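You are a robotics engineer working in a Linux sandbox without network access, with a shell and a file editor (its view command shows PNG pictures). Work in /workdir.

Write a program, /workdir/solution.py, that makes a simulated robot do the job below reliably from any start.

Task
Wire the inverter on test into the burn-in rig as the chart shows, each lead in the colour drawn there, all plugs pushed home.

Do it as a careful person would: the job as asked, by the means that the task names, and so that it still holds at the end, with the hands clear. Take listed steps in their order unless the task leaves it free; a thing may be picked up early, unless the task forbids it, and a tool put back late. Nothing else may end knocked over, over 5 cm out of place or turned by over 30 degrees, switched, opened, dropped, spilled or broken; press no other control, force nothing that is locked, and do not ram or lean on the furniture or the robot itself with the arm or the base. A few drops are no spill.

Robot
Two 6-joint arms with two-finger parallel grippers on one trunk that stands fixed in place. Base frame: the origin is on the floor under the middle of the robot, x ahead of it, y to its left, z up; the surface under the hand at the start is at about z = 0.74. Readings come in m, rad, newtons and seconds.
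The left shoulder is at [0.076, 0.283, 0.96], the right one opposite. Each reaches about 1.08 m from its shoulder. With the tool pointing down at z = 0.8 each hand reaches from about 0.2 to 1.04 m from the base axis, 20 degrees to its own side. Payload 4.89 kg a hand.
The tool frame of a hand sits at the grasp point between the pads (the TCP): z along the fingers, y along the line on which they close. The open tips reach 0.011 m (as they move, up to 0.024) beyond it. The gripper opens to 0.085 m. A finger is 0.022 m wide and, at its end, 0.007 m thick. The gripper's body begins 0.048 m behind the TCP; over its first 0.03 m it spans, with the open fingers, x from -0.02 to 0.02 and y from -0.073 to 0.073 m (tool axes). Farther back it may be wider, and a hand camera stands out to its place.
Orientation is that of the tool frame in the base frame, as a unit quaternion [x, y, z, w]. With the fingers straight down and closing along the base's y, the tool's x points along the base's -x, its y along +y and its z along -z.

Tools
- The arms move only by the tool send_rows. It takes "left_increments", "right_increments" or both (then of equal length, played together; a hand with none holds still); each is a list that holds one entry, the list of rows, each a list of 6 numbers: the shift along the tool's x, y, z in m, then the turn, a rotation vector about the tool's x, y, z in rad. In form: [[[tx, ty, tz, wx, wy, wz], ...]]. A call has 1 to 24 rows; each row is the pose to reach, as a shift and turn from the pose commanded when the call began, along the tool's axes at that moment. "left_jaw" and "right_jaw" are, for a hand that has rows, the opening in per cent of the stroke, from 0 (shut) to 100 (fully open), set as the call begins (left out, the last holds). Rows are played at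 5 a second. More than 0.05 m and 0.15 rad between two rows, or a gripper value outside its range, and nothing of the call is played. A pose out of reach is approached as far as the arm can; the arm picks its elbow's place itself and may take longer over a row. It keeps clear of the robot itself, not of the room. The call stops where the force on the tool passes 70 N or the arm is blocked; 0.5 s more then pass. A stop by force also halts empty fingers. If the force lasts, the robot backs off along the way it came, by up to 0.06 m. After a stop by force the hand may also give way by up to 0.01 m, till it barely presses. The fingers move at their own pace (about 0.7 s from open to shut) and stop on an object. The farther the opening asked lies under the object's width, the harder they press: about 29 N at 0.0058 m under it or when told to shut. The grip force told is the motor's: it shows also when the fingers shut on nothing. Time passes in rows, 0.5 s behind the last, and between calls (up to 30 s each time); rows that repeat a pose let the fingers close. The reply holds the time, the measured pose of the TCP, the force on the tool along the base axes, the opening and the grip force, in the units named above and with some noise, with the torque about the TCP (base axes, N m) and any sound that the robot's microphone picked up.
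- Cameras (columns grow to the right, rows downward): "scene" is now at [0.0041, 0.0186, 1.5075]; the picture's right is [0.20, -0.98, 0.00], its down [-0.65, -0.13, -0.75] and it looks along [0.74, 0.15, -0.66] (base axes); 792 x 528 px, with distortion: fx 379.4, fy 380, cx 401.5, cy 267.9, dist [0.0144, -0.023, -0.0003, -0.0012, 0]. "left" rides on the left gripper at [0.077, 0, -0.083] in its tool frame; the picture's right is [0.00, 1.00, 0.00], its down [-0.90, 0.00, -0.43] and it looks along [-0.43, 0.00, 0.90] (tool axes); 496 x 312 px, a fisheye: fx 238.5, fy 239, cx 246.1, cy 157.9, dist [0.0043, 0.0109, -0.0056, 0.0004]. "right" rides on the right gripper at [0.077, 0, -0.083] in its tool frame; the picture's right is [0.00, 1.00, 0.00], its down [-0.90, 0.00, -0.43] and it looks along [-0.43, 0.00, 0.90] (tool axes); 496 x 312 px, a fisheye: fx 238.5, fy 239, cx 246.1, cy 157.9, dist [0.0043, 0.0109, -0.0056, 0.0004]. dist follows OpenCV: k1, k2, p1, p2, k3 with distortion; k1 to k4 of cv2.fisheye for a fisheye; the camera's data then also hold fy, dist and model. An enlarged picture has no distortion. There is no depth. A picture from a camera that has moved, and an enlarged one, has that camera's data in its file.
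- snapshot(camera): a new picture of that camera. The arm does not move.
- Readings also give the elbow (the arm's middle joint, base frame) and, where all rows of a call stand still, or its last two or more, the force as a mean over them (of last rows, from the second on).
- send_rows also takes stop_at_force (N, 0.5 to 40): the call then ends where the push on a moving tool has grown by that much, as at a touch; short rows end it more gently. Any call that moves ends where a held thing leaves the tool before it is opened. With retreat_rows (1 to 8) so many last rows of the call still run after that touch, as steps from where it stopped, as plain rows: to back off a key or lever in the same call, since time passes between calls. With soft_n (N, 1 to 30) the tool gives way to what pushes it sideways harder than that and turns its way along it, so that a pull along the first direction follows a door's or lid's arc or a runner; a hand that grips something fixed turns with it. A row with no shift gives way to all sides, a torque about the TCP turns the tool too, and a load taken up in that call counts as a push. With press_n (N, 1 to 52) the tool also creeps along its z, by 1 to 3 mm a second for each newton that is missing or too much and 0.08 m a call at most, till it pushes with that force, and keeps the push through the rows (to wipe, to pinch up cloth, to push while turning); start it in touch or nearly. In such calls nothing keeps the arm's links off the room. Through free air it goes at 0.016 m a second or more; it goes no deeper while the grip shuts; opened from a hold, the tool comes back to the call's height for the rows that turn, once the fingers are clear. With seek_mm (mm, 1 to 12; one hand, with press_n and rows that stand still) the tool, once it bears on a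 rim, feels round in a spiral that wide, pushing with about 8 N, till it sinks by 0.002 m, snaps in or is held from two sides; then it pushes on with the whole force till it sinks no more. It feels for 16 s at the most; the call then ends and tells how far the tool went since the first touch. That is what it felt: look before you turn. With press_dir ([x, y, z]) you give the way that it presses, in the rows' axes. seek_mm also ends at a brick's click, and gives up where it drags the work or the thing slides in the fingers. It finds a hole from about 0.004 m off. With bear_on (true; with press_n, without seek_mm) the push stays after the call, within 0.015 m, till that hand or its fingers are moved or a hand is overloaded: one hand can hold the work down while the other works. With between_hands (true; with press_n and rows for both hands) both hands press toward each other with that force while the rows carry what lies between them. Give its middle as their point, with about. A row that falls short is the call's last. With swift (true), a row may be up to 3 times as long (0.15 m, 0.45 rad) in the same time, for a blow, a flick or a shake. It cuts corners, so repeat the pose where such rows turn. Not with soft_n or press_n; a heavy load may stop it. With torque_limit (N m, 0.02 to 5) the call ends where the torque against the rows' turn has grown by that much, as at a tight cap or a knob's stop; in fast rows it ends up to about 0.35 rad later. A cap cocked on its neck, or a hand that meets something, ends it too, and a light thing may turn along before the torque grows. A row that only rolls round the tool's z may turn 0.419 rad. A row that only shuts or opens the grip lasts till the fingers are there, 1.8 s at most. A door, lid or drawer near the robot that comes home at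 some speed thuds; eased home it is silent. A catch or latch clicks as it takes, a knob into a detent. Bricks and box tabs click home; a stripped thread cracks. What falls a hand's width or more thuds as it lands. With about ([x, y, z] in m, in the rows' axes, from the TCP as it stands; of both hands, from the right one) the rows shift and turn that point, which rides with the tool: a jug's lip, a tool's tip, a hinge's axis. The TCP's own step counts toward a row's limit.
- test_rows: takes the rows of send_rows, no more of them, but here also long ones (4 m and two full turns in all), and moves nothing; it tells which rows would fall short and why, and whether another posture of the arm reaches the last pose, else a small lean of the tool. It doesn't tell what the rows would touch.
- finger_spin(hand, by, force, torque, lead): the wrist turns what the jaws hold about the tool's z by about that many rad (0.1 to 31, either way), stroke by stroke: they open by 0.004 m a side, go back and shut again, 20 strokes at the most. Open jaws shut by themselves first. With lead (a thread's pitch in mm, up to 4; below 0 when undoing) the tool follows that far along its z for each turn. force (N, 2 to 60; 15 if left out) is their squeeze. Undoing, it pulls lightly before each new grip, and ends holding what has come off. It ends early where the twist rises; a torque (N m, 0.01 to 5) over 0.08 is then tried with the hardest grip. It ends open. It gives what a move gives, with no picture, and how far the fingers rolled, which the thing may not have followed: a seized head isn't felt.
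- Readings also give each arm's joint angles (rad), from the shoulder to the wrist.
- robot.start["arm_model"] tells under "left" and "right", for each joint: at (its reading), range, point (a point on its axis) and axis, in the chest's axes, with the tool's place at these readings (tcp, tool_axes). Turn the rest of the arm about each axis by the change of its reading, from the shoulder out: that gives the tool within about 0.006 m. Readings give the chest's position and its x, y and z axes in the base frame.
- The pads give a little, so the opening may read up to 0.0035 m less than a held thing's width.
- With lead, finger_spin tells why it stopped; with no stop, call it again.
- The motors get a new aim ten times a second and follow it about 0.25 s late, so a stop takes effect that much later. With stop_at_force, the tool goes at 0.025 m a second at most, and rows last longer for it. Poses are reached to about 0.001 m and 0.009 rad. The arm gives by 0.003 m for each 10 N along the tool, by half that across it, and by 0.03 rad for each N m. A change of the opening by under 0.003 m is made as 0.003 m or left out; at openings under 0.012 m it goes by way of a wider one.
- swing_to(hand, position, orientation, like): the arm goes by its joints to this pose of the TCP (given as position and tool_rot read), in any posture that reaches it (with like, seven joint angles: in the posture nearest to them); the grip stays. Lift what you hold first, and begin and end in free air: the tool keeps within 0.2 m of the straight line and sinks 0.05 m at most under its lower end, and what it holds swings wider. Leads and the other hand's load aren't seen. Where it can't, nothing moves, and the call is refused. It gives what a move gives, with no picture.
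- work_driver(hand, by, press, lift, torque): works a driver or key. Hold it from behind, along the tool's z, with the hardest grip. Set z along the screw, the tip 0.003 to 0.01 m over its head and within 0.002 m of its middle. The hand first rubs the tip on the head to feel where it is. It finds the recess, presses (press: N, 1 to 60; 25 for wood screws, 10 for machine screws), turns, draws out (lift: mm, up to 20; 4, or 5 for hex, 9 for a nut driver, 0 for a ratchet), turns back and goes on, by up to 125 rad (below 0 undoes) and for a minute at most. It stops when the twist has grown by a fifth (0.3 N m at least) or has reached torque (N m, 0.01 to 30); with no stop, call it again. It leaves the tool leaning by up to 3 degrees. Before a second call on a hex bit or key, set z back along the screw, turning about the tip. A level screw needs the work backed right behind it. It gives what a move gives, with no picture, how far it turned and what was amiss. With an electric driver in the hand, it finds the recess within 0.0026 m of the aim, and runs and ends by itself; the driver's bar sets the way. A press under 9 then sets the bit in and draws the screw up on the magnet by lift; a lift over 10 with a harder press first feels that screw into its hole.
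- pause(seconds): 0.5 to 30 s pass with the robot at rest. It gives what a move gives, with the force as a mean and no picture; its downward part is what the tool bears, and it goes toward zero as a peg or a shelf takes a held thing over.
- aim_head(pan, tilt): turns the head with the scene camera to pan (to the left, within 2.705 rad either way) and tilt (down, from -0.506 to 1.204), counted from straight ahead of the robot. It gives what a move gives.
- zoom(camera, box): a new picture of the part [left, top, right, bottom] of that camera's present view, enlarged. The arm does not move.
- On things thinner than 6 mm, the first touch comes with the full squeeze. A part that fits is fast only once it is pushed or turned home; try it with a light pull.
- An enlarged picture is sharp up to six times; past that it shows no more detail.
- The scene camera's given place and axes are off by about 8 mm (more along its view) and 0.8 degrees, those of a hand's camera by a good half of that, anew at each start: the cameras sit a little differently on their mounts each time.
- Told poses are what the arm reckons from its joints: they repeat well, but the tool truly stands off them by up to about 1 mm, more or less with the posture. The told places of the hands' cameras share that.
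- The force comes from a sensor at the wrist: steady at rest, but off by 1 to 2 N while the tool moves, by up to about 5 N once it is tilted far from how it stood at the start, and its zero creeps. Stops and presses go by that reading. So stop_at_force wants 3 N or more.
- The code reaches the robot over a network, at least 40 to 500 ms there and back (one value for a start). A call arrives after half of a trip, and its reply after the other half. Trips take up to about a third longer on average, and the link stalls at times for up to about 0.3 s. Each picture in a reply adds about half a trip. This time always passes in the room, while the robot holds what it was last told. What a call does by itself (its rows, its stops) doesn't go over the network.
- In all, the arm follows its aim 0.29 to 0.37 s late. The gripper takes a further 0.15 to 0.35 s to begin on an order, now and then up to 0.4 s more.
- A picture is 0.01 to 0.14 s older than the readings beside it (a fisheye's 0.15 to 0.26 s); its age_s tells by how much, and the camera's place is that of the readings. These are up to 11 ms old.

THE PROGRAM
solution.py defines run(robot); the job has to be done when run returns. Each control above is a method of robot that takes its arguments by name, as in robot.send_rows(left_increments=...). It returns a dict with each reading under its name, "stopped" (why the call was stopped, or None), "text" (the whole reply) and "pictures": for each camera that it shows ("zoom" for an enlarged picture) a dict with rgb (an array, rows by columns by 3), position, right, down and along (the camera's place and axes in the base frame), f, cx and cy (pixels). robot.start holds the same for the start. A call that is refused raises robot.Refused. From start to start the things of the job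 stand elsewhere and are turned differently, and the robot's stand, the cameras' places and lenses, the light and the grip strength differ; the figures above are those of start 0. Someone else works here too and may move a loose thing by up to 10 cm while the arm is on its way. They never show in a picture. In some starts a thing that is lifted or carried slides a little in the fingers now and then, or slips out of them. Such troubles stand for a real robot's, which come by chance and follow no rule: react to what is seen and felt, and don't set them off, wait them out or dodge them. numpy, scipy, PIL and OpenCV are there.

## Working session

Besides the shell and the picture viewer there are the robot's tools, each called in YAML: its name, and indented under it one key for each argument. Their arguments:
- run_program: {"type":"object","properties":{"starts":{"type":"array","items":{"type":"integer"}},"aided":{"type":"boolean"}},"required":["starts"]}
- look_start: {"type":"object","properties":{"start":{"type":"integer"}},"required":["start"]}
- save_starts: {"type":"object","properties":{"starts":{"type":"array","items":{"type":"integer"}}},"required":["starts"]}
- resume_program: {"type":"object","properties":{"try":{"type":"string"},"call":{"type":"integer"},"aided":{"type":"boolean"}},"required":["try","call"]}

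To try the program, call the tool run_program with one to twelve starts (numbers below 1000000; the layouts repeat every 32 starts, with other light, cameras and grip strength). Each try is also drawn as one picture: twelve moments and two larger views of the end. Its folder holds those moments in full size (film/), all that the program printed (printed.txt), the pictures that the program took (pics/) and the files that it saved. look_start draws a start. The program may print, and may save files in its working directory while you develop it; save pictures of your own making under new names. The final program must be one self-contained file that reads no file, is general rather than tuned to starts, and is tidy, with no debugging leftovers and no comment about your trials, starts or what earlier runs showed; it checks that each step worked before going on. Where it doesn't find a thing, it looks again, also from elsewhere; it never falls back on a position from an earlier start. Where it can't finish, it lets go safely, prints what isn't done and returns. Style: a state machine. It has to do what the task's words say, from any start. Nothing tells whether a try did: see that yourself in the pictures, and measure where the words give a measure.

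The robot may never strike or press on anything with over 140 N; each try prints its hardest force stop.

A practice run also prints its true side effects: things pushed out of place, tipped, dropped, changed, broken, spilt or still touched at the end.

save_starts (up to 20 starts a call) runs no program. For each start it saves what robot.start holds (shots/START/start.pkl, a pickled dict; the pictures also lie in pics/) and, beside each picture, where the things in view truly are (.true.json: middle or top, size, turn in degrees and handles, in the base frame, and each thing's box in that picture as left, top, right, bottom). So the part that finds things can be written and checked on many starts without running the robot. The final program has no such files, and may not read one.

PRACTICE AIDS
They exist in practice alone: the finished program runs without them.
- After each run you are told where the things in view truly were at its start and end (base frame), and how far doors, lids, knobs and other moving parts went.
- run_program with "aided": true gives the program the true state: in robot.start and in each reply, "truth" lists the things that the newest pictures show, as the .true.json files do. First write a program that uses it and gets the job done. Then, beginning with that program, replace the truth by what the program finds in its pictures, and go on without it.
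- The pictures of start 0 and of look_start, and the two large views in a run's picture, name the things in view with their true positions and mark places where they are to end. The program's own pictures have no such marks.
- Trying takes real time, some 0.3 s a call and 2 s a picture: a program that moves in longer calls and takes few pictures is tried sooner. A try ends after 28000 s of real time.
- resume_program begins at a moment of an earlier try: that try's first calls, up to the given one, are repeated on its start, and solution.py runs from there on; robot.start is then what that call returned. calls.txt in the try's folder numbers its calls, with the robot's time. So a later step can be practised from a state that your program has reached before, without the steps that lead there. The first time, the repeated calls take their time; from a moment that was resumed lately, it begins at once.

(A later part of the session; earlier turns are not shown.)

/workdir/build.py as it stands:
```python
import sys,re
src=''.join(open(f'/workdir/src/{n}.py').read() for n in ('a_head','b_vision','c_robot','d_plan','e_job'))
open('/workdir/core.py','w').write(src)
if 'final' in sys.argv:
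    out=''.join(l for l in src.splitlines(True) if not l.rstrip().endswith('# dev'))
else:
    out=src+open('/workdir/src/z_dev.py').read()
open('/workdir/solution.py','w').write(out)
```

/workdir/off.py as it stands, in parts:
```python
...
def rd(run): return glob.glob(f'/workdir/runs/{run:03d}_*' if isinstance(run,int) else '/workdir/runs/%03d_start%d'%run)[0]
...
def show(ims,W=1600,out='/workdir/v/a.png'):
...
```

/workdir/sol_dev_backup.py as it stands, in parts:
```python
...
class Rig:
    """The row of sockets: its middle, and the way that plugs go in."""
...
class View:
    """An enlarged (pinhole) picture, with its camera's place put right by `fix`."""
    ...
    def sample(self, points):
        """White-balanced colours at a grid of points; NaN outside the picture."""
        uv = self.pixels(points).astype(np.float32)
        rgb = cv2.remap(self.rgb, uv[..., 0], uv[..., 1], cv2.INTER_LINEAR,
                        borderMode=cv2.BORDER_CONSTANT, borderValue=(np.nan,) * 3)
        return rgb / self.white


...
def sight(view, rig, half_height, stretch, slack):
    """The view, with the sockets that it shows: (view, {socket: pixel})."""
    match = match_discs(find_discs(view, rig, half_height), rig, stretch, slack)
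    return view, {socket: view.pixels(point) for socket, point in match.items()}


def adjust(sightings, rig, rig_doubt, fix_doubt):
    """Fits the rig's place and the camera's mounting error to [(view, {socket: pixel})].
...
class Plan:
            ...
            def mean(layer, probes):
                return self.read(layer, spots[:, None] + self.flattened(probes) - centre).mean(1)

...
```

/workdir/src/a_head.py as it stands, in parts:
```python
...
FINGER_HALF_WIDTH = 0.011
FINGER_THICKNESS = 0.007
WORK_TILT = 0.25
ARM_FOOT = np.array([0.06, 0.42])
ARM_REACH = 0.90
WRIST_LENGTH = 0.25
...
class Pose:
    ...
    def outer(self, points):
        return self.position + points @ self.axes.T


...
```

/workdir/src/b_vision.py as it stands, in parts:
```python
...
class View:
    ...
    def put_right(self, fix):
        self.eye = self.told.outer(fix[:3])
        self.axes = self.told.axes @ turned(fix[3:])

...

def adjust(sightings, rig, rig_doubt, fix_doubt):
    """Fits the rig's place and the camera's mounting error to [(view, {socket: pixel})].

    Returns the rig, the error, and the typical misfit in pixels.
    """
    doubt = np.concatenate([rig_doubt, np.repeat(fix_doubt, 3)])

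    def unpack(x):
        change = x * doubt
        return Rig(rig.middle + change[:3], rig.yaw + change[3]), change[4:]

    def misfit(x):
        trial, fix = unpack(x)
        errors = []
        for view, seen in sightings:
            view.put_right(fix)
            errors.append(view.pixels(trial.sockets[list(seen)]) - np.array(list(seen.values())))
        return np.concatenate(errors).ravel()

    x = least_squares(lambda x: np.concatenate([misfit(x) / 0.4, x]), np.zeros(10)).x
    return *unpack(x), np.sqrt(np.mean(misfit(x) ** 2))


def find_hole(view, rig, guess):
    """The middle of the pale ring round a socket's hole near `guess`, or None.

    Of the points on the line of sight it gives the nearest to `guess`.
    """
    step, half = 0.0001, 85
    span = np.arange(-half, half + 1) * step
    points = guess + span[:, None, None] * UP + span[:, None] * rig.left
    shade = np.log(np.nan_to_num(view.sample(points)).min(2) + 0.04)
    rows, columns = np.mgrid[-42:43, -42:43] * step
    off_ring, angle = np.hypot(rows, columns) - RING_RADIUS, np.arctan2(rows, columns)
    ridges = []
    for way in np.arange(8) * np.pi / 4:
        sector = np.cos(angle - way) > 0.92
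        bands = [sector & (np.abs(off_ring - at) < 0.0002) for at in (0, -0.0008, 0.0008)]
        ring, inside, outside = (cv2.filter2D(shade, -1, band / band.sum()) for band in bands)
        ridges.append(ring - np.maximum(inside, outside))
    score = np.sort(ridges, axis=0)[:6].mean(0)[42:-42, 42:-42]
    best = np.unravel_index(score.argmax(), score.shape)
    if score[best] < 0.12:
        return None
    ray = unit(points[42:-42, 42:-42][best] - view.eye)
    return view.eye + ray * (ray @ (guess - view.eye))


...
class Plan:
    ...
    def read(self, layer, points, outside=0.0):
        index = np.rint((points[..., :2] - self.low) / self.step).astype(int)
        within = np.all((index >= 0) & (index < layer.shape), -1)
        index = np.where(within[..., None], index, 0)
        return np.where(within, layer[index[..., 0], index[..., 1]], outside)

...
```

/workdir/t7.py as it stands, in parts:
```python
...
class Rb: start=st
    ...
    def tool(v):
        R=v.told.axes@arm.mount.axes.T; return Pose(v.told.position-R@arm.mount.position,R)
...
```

View /workdir/v/a.png

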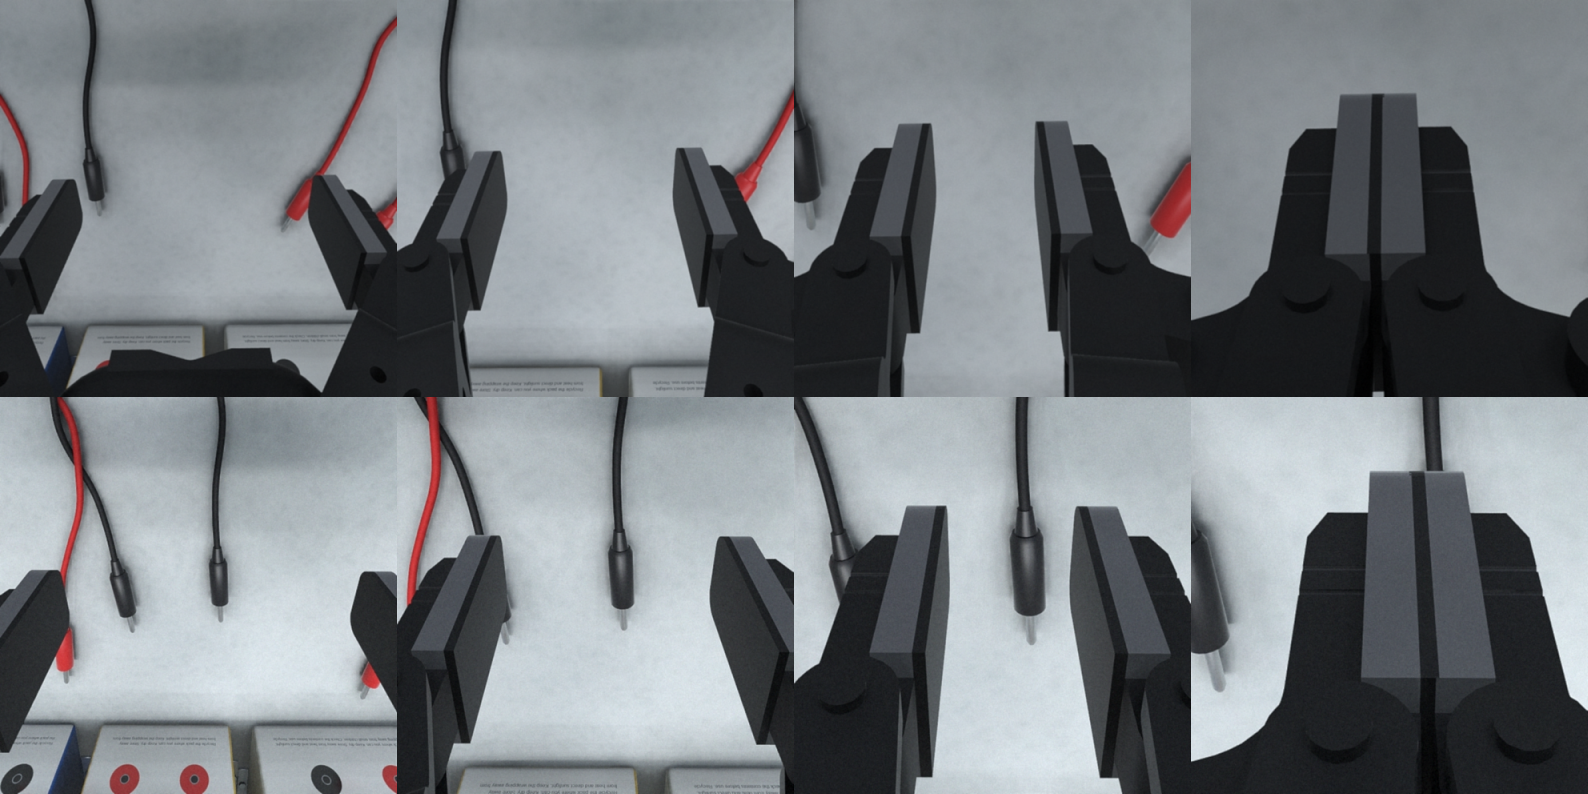

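```bash
cd /workdir; cat > t13.py <<'E'
from off import *
def tipof(v,P,ax):
    # closed fingers: scan edges in the plane x=+0.011 of the tool
    y=np.arange(-0.016,0.016,0.00005); z=np.arange(0.005,0.036,0.00005)
    pts=P+(np.array([0.011,0,0])+z[:,None,None]*np.array([0,0,1.])+y[:,None]*np.array([0,1.,0]))@ax.T
    g=v.sample(pts).mean(2); g=ndimage.gaussian_filter(np.nan_to_num(g,nan=1),2)
    stripe=ndimage.gaussian_filter1d(g[(z>0.008)&(z<0.016)].mean(0),14,order=2); 
    k=np.abs(y)<0.005; y0=y[k][stripe[k].argmax()]
    col=g[:,(np.abs(np.abs(y-y0)-0.004)<0.002)]; z0=np.median(z[np.gradient(col,axis=0).argmax(0)])
    row=np.gradient(g[(z>z0-0.005)&(z<z0-0.002)].mean(0)); w=y[row.argmax()]-y[row.argmin()]
    return round(1e3*y0,2),round(1e3*z0,2),round(1e3*w,2)
for s in range(6):
    d=pickle.load(open(rd((15,s))+'/data.pkl','rb')); rig=Rig(*d['rig'])
    for name in ('left','right'):
        for which,zd in ((0,0.01),(1,0.01),(1,0.0005)):
            S=[sight(View(p[which],np.zeros(6)),rig,0.04,0.25,0.05) for p in d[name]['views']]
            r,fix,e=adjust(S,Rig(np.array([*rig.middle[:2],0.782]),rig.yaw),[0.03,0.03,zd,0.05],[0.006,0.008])
            f=d[name]['fingers'][3]
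            print(s,name,which,zd,r.middle,round(r.yaw,4),fix,round(e,3),tipof(View(f[0],fix),f[2],f[3]))
E
python t13.py | sed 's/np.float64//g'
```

```text
0 left 0 0.01 [0.7831 0.0028 0.7823] -0.0045 [ 0.0052  0.0012 -0.0039  0.0065 -0.0084  0.0191] 0.3 ((1.7), (22.0), (11.35))
0 left 1 0.01 [0.7826 0.0027 0.7835] -0.0047 [ 0.0053  0.0013 -0.0049  0.0033 -0.0091  0.0195] 0.143 ((1.7), (20.8), (11.35))
0 left 1 0.0005 [0.7828 0.0024 0.7824] -0.0034 [ 0.0048  0.0002 -0.0042  0.0026 -0.0079  0.0187] 0.186 ((1.25), (22.85), (11.45))
0 right 0 0.01 [0.7842 0.002  0.7797] -0.0058 [ 0.0025  0.0012 -0.0073 -0.0005  0.0018  0.0037] 0.179 ((1.0), (22.15), (11.3))
0 right 1 0.01 [0.7836 0.0017 0.7812] -0.0021 [ 0.0011  0.002  -0.0081 -0.0017  0.0055  0.0016] 0.135 ((0.05), (20.1), (11.25))
0 right 1 0.0005 [0.7835 0.0016 0.7818] -0.0014 [ 0.0008  0.0027 -0.0084 -0.0011  0.006   0.0013] 0.139 ((-0.15), (18.95), (11.15))
1 left 0 0.01 [ 0.8829 -0.0003  0.7807] 0.0034 [-0.0009 -0.0002 -0.0027  0.0013  0.0066 -0.0027] 0.089 ((-1.4), (24.85), (11.55))
1 left 1 0.01 [ 0.8828 -0.0005  0.7807] 0.0034 [-0.0012 -0.0002 -0.0027  0.0012  0.0071 -0.0028] 0.077 ((-1.6), (24.95), (11.6))
1 left 1 0.0005 [ 0.8825 -0.0002  0.7817] 0.002 [-0.0008  0.0008 -0.0034  0.002   0.0064 -0.002 ] 0.11 ((-1.25), (23.0), (11.5))
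1 right 0 0.01 [0.8834 0.0014 0.7804] -0.0015 [-0.0053  0.0013 -0.0003  0.0063 -0.0032 -0.    ] 0.132 ((-0.2), (21.75), (6.35))
1 right 1 0.01 [0.8831 0.0015 0.7808] 0.0004 [-0.0055  0.0016 -0.0005  0.0061 -0.0025 -0.0012] 0.105 ((-0.3), (21.0), (6.3))
1 right 1 0.0005 [0.883  0.0013 0.7817] 0.0016 [-0.006   0.0025 -0.001   0.0069 -0.0016 -0.0019] 0.118 ((-0.65), (19.4), (6.2))
2 left 0 0.01 [ 0.7824 -0.0492  0.7813] 0.0008 [-0.0048 -0.0013 -0.0081  0.0086 -0.001  -0.0025] 0.054 ((-0.75), (20.4), (11.3))
2 left 1 0.01 [ 0.7829 -0.0495  0.7801] 0.0043 [-0.0056 -0.0021 -0.0075  0.0099  0.0002 -0.0047] 0.085 ((-1.25), (22.2), (11.4))
2 left 1 0.0005 [ 0.7826 -0.0493  0.7817] 0.0025 [-0.005  -0.0004 -0.0086  0.0112 -0.0009 -0.0038] 0.13 ((-0.9), (19.25), (11.25))
2 right 0 0.01 [ 0.7821 -0.0483  0.7829] 0.001 [-0.0013 -0.0007 -0.0118  0.008   0.0026 -0.0004] 0.127 ((0.2), (20.05), (11.2))
2 right 1 0.01 [ 0.7824 -0.0483  0.7812] -0.0002 [-0.0011 -0.0016 -0.0108  0.0094  0.0021 -0.0001] 0.068 ((0.3), (22.25), (11.3))
2 right 1 0.0005 [ 0.7823 -0.0485  0.7818] 0.0005 [-0.0014 -0.0011 -0.0112  0.0096  0.0028 -0.0005] 0.073 ((0.05), (21.15), (11.3))
3 left 0 0.01 [ 0.7828 -0.0483  0.7832] -0.0056 [ 0.006  -0.0024 -0.0074 -0.0016 -0.0058  0.0012] 0.173 ((1.9), (18.35), (11.15))
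3 left 1 0.01 [ 0.7835 -0.049   0.7817] -0.0013 [ 0.0042 -0.0033 -0.0064 -0.0016 -0.0026 -0.0014] 0.111 ((0.55), (20.12), (11.2))
3 left 1 0.0005 [ 0.7835 -0.049   0.7819] -0.0017 [ 0.0043 -0.003  -0.0065 -0.0015 -0.0028 -0.0012] 0.111 ((0.65), (19.65), (11.2))
3 right 0 0.01 [ 0.7827 -0.0485  0.7776] 0.0021 [ 0.0009  0.0044  0.007  -0.0001  0.0004 -0.0096] 0.306 ((-0.6), (27.55), (11.55))
3 right 1 0.01 [ 0.7832 -0.0477  0.7809] -0.0028 [ 0.0029  0.0063  0.0047 -0.0008 -0.0036 -0.0069] 0.155 ((1.0), (23.05), (11.4))
3 right 1 0.0005 [ 0.783  -0.0478  0.7817] -0.0018 [ 0.0026  0.0071  0.0042 -0.0003 -0.0029 -0.0074] 0.167 ((0.75), (21.6), (11.35))
4 left 0 0.01 [ 0.7824 -0.0499  0.7799] 0.005 [-0.006   0.0048  0.0209 -0.0027  0.0072 -0.0082] 0.146 ((-1.9), (24.1), (11.6))
4 left 1 0.01 [ 0.7818 -0.0496  0.7804] 0.0019 [-0.0052  0.0051  0.0206 -0.0023  0.0058 -0.0063] 0.121 ((-1.35), (23.4), (11.6))
4 left 1 0.0005 [ 0.7816 -0.0494  0.7816] 0.0004 [-0.0049  0.0063  0.0198 -0.0015  0.0052 -0.0056] 0.172 ((-1.1), (21.25), (11.4))
4 right 0 0.01 [ 0.7845 -0.0484  0.7804] -0.0033 [ 0.0026 -0.0016 -0.0004  0.0042  0.      0.0002] 0.125 ((0.75), (20.85), (11.2))
4 right 1 0.01 [ 0.7835 -0.049   0.7819] 0.0014 [ 0.0008 -0.0006 -0.0014  0.0042  0.0041 -0.0027] 0.13 ((-0.6), (18.8), (11.1))
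4 right 1 0.0005 [ 0.7835 -0.049   0.782 ] 0.0015 [ 0.0007 -0.0005 -0.0014  0.0043  0.0042 -0.0028] 0.13 ((-0.65), (18.65), (11.1))
5 left 0 0.01 [0.8831 0.0528 0.7814] -0.0014 [-0.0004  0.0006  0.0115  0.0066  0.0093  0.0009] 0.086 ((2.05), (21.5), (11.3))
5 left 1 0.01 [0.8829 0.0526 0.7816] -0.0022 [-0.0006  0.0008  0.0113  0.0068  0.0093  0.0013] 0.099 ((1.9), (21.2), (11.35))
5 left 1 0.0005 [0.8828 0.0527 0.7819] -0.0027 [-0.0004  0.0011  0.0111  0.0071  0.0091  0.0015] 0.105 ((2.0), (20.65), (11.3))
5 right 0 0.01 [0.8836 0.0511 0.78  ] -0.0044 [ 0.0019 -0.0061  0.0016  0.0034  0.0021  0.0066] 0.165 ((1.0), (22.45), (11.35))
5 right 1 0.01 [0.8833 0.0508 0.7804] -0.0039 [ 0.0017 -0.0059  0.0013  0.003   0.002   0.0062] 0.137 ((0.75), (22.05), (11.3))
5 right 1 0.0005 [0.8831 0.0505 0.7816] -0.0024 [ 0.0011 -0.0047  0.0005  0.004   0.0031  0.0054] 0.173 ((0.3), (19.95), (11.25))
```

```bash
cd /workdir; python - <<'E'
import re
p='src/a_head.py'; s=open(p).read()
s=s.replace('''FINGER_THICKNESS = 0.007
''','''FINGER_THICKNESS = 0.007
FINGERTIP_MARK = np.array([FINGER_HALF_WIDTH, 0.0, 0.0205])
MOUNT_DOUBT = [0.006, 0.006, 0.012, 0.01, 0.01, 0.01]
''')
open(p,'w').write(s)
p='src/b_vision.py'; s=open(p).read()
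a=s.index('def adjust('); b=s.index('def find_hole(')
s=s[:a]+'''def find_fingertips(view, tool):
    """Where the shut fingers end in the picture, at the dark seam between their pads."""
    along, across = np.arange(-0.012, 0.006, 0.00005), np.arange(-0.009, 0.009, 0.00005)
    points = tool.outer(FINGERTIP_MARK + along[:, None, None] * [0, 0, 1] + across[:, None] * [0, 1, 0])
    rgb = np.nan_to_num(view.sample(points))
    seam = ndimage.gaussian_filter1d(rgb[along < -0.006].mean((0, 2)), 14, order=2)
    column = np.where(np.abs(across) < 0.004, seam, -np.inf).argmax()
    flanks = rgb[:, np.abs(np.abs(across - across[column]) - 0.003) < 0.0015]
    edges = np.linalg.norm(ndimage.gaussian_filter(flanks, (4, 4, 0), order=(1, 0, 0)), axis=2)
    row = np.where(along > -0.005, np.sqrt(edges).mean(1), 0).argmax()
    return view.pixels(points[row, column])


def adjust(sightings, rig, rig_doubt, marks=()):
    """Fits the rig's place and the camera's mounting error to [(view, {socket: pixel})].

    `marks` are further points whose place is known: [(view, point, pixel)].
    Returns the rig, the error, and the typical misfit in pixels.
    """
    doubt = np.concatenate([rig_doubt, MOUNT_DOUBT])

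    def unpack(x):
        change = x * doubt
        return Rig(rig.middle + change[:3], rig.yaw + change[3]), change[4:]

    def misfit(x):
        trial, fix = unpack(x)
        sockets = [(view, trial.sockets[list(seen)], list(seen.values())) for view, seen in sightings]
        errors = []
        for view, points, pixels in [*sockets, *marks]:
            view.put_right(fix)
            errors.append(np.ravel(view.pixels(points) - pixels))
        return np.concatenate(errors)

    x = least_squares(lambda x: np.concatenate([misfit(x) / 0.4, x]), np.zeros(10)).x
    return *unpack(x), np.sqrt(np.mean(misfit(x) ** 2))


'''+s[b:]
open(p,'w').write(s)
E
python build.py; cat > t14.py <<'E'
from off import *
ims=[]
for mz,zd in ((0.0195,0.01),(0.0205,0.01),(0.0215,0.01),(0.0205,0.001)):
  res=[]
  for s in range(6):
    d=pickle.load(open(rd((15,s))+'/data.pkl','rb')); rig=Rig(*d['rig']); r0=Rig(np.array([*rig.middle[:2],0.782]),rig.yaw)
    for name in ('left','right'):
        S=[sight(View(p[1],np.zeros(6)),rig,0.04,0.25,0.05) for p in d[name]['views']]
        r,fix,e=adjust(S,r0,[0.03,0.03,0.001,0.05])
        f=d[name]['fingers'][3]; v=View(f[0],fix); tool=Pose(f[2],f[3]); px=find_fingertips(v,tool)
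        r,fix,e=adjust(S,r0,[0.03,0.03,zd,0.05],[(v,tool.outer(np.array([0.011,0,mz])),px)])
        res.append([(r.middle[0]-0.783+0.05)%0.1-0.05,(r.middle[1]+0.025)%0.05-0.025,r.middle[2]-0.782,r.yaw,e/1e3])
        if zd==0.001:
            im=f[0]['rgb'].copy(); q=np.rint(px).astype(int); cv2.drawMarker(im,tuple(q),(255,0,0),0,15,1); ims.append(im[max(q[1]-70,0):q[1]+130,q[0]-130:q[0]+130])
  res=np.array(res)*1e3; print(mz,zd,res.mean(0).round(2),res.std(0).round(2))
print(res.round(2)); show(ims)
E
python t14.py
```

```text
0.0195 0.01 [-0.12  1.28  0.2  -0.6   0.18] [0.78 0.48 0.78 1.16 0.05]
0.0205 0.01 [-0.1   1.28 -0.27 -0.54  0.17] [0.78 0.48 0.78 1.18 0.05]
0.0215 0.01 [-0.09  1.27 -0.74 -0.47  0.16] [0.77 0.49 0.78 1.25 0.05]
0.0205 0.001 [-0.11  1.27 -0.25 -0.49  0.17] [0.77 0.48 0.71 1.14 0.05]
[[ 0.3   1.77  1.26 -1.1   0.24]
 [ 0.56  1.66 -0.92 -1.96  0.13]
 [-0.97  0.46  0.84 -1.16  0.2 ]
 [ 0.22  1.65 -0.93 -0.05  0.11]
 [-0.74  1.21 -0.94  0.79  0.15]
 [-0.72  1.52  0.05  0.54  0.08]
 [ 0.73  0.68 -0.51 -0.11  0.12]
 [-0.27  1.73  0.21  0.09  0.2 ]
 [-1.79  1.22 -0.06 -2.27  0.24]
 [ 0.79  1.32 -0.94 -0.15  0.15]
 [ 0.59  1.7  -0.29  1.44  0.2 ]
 [ 0.01  0.38 -0.76 -1.98  0.16]]
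```

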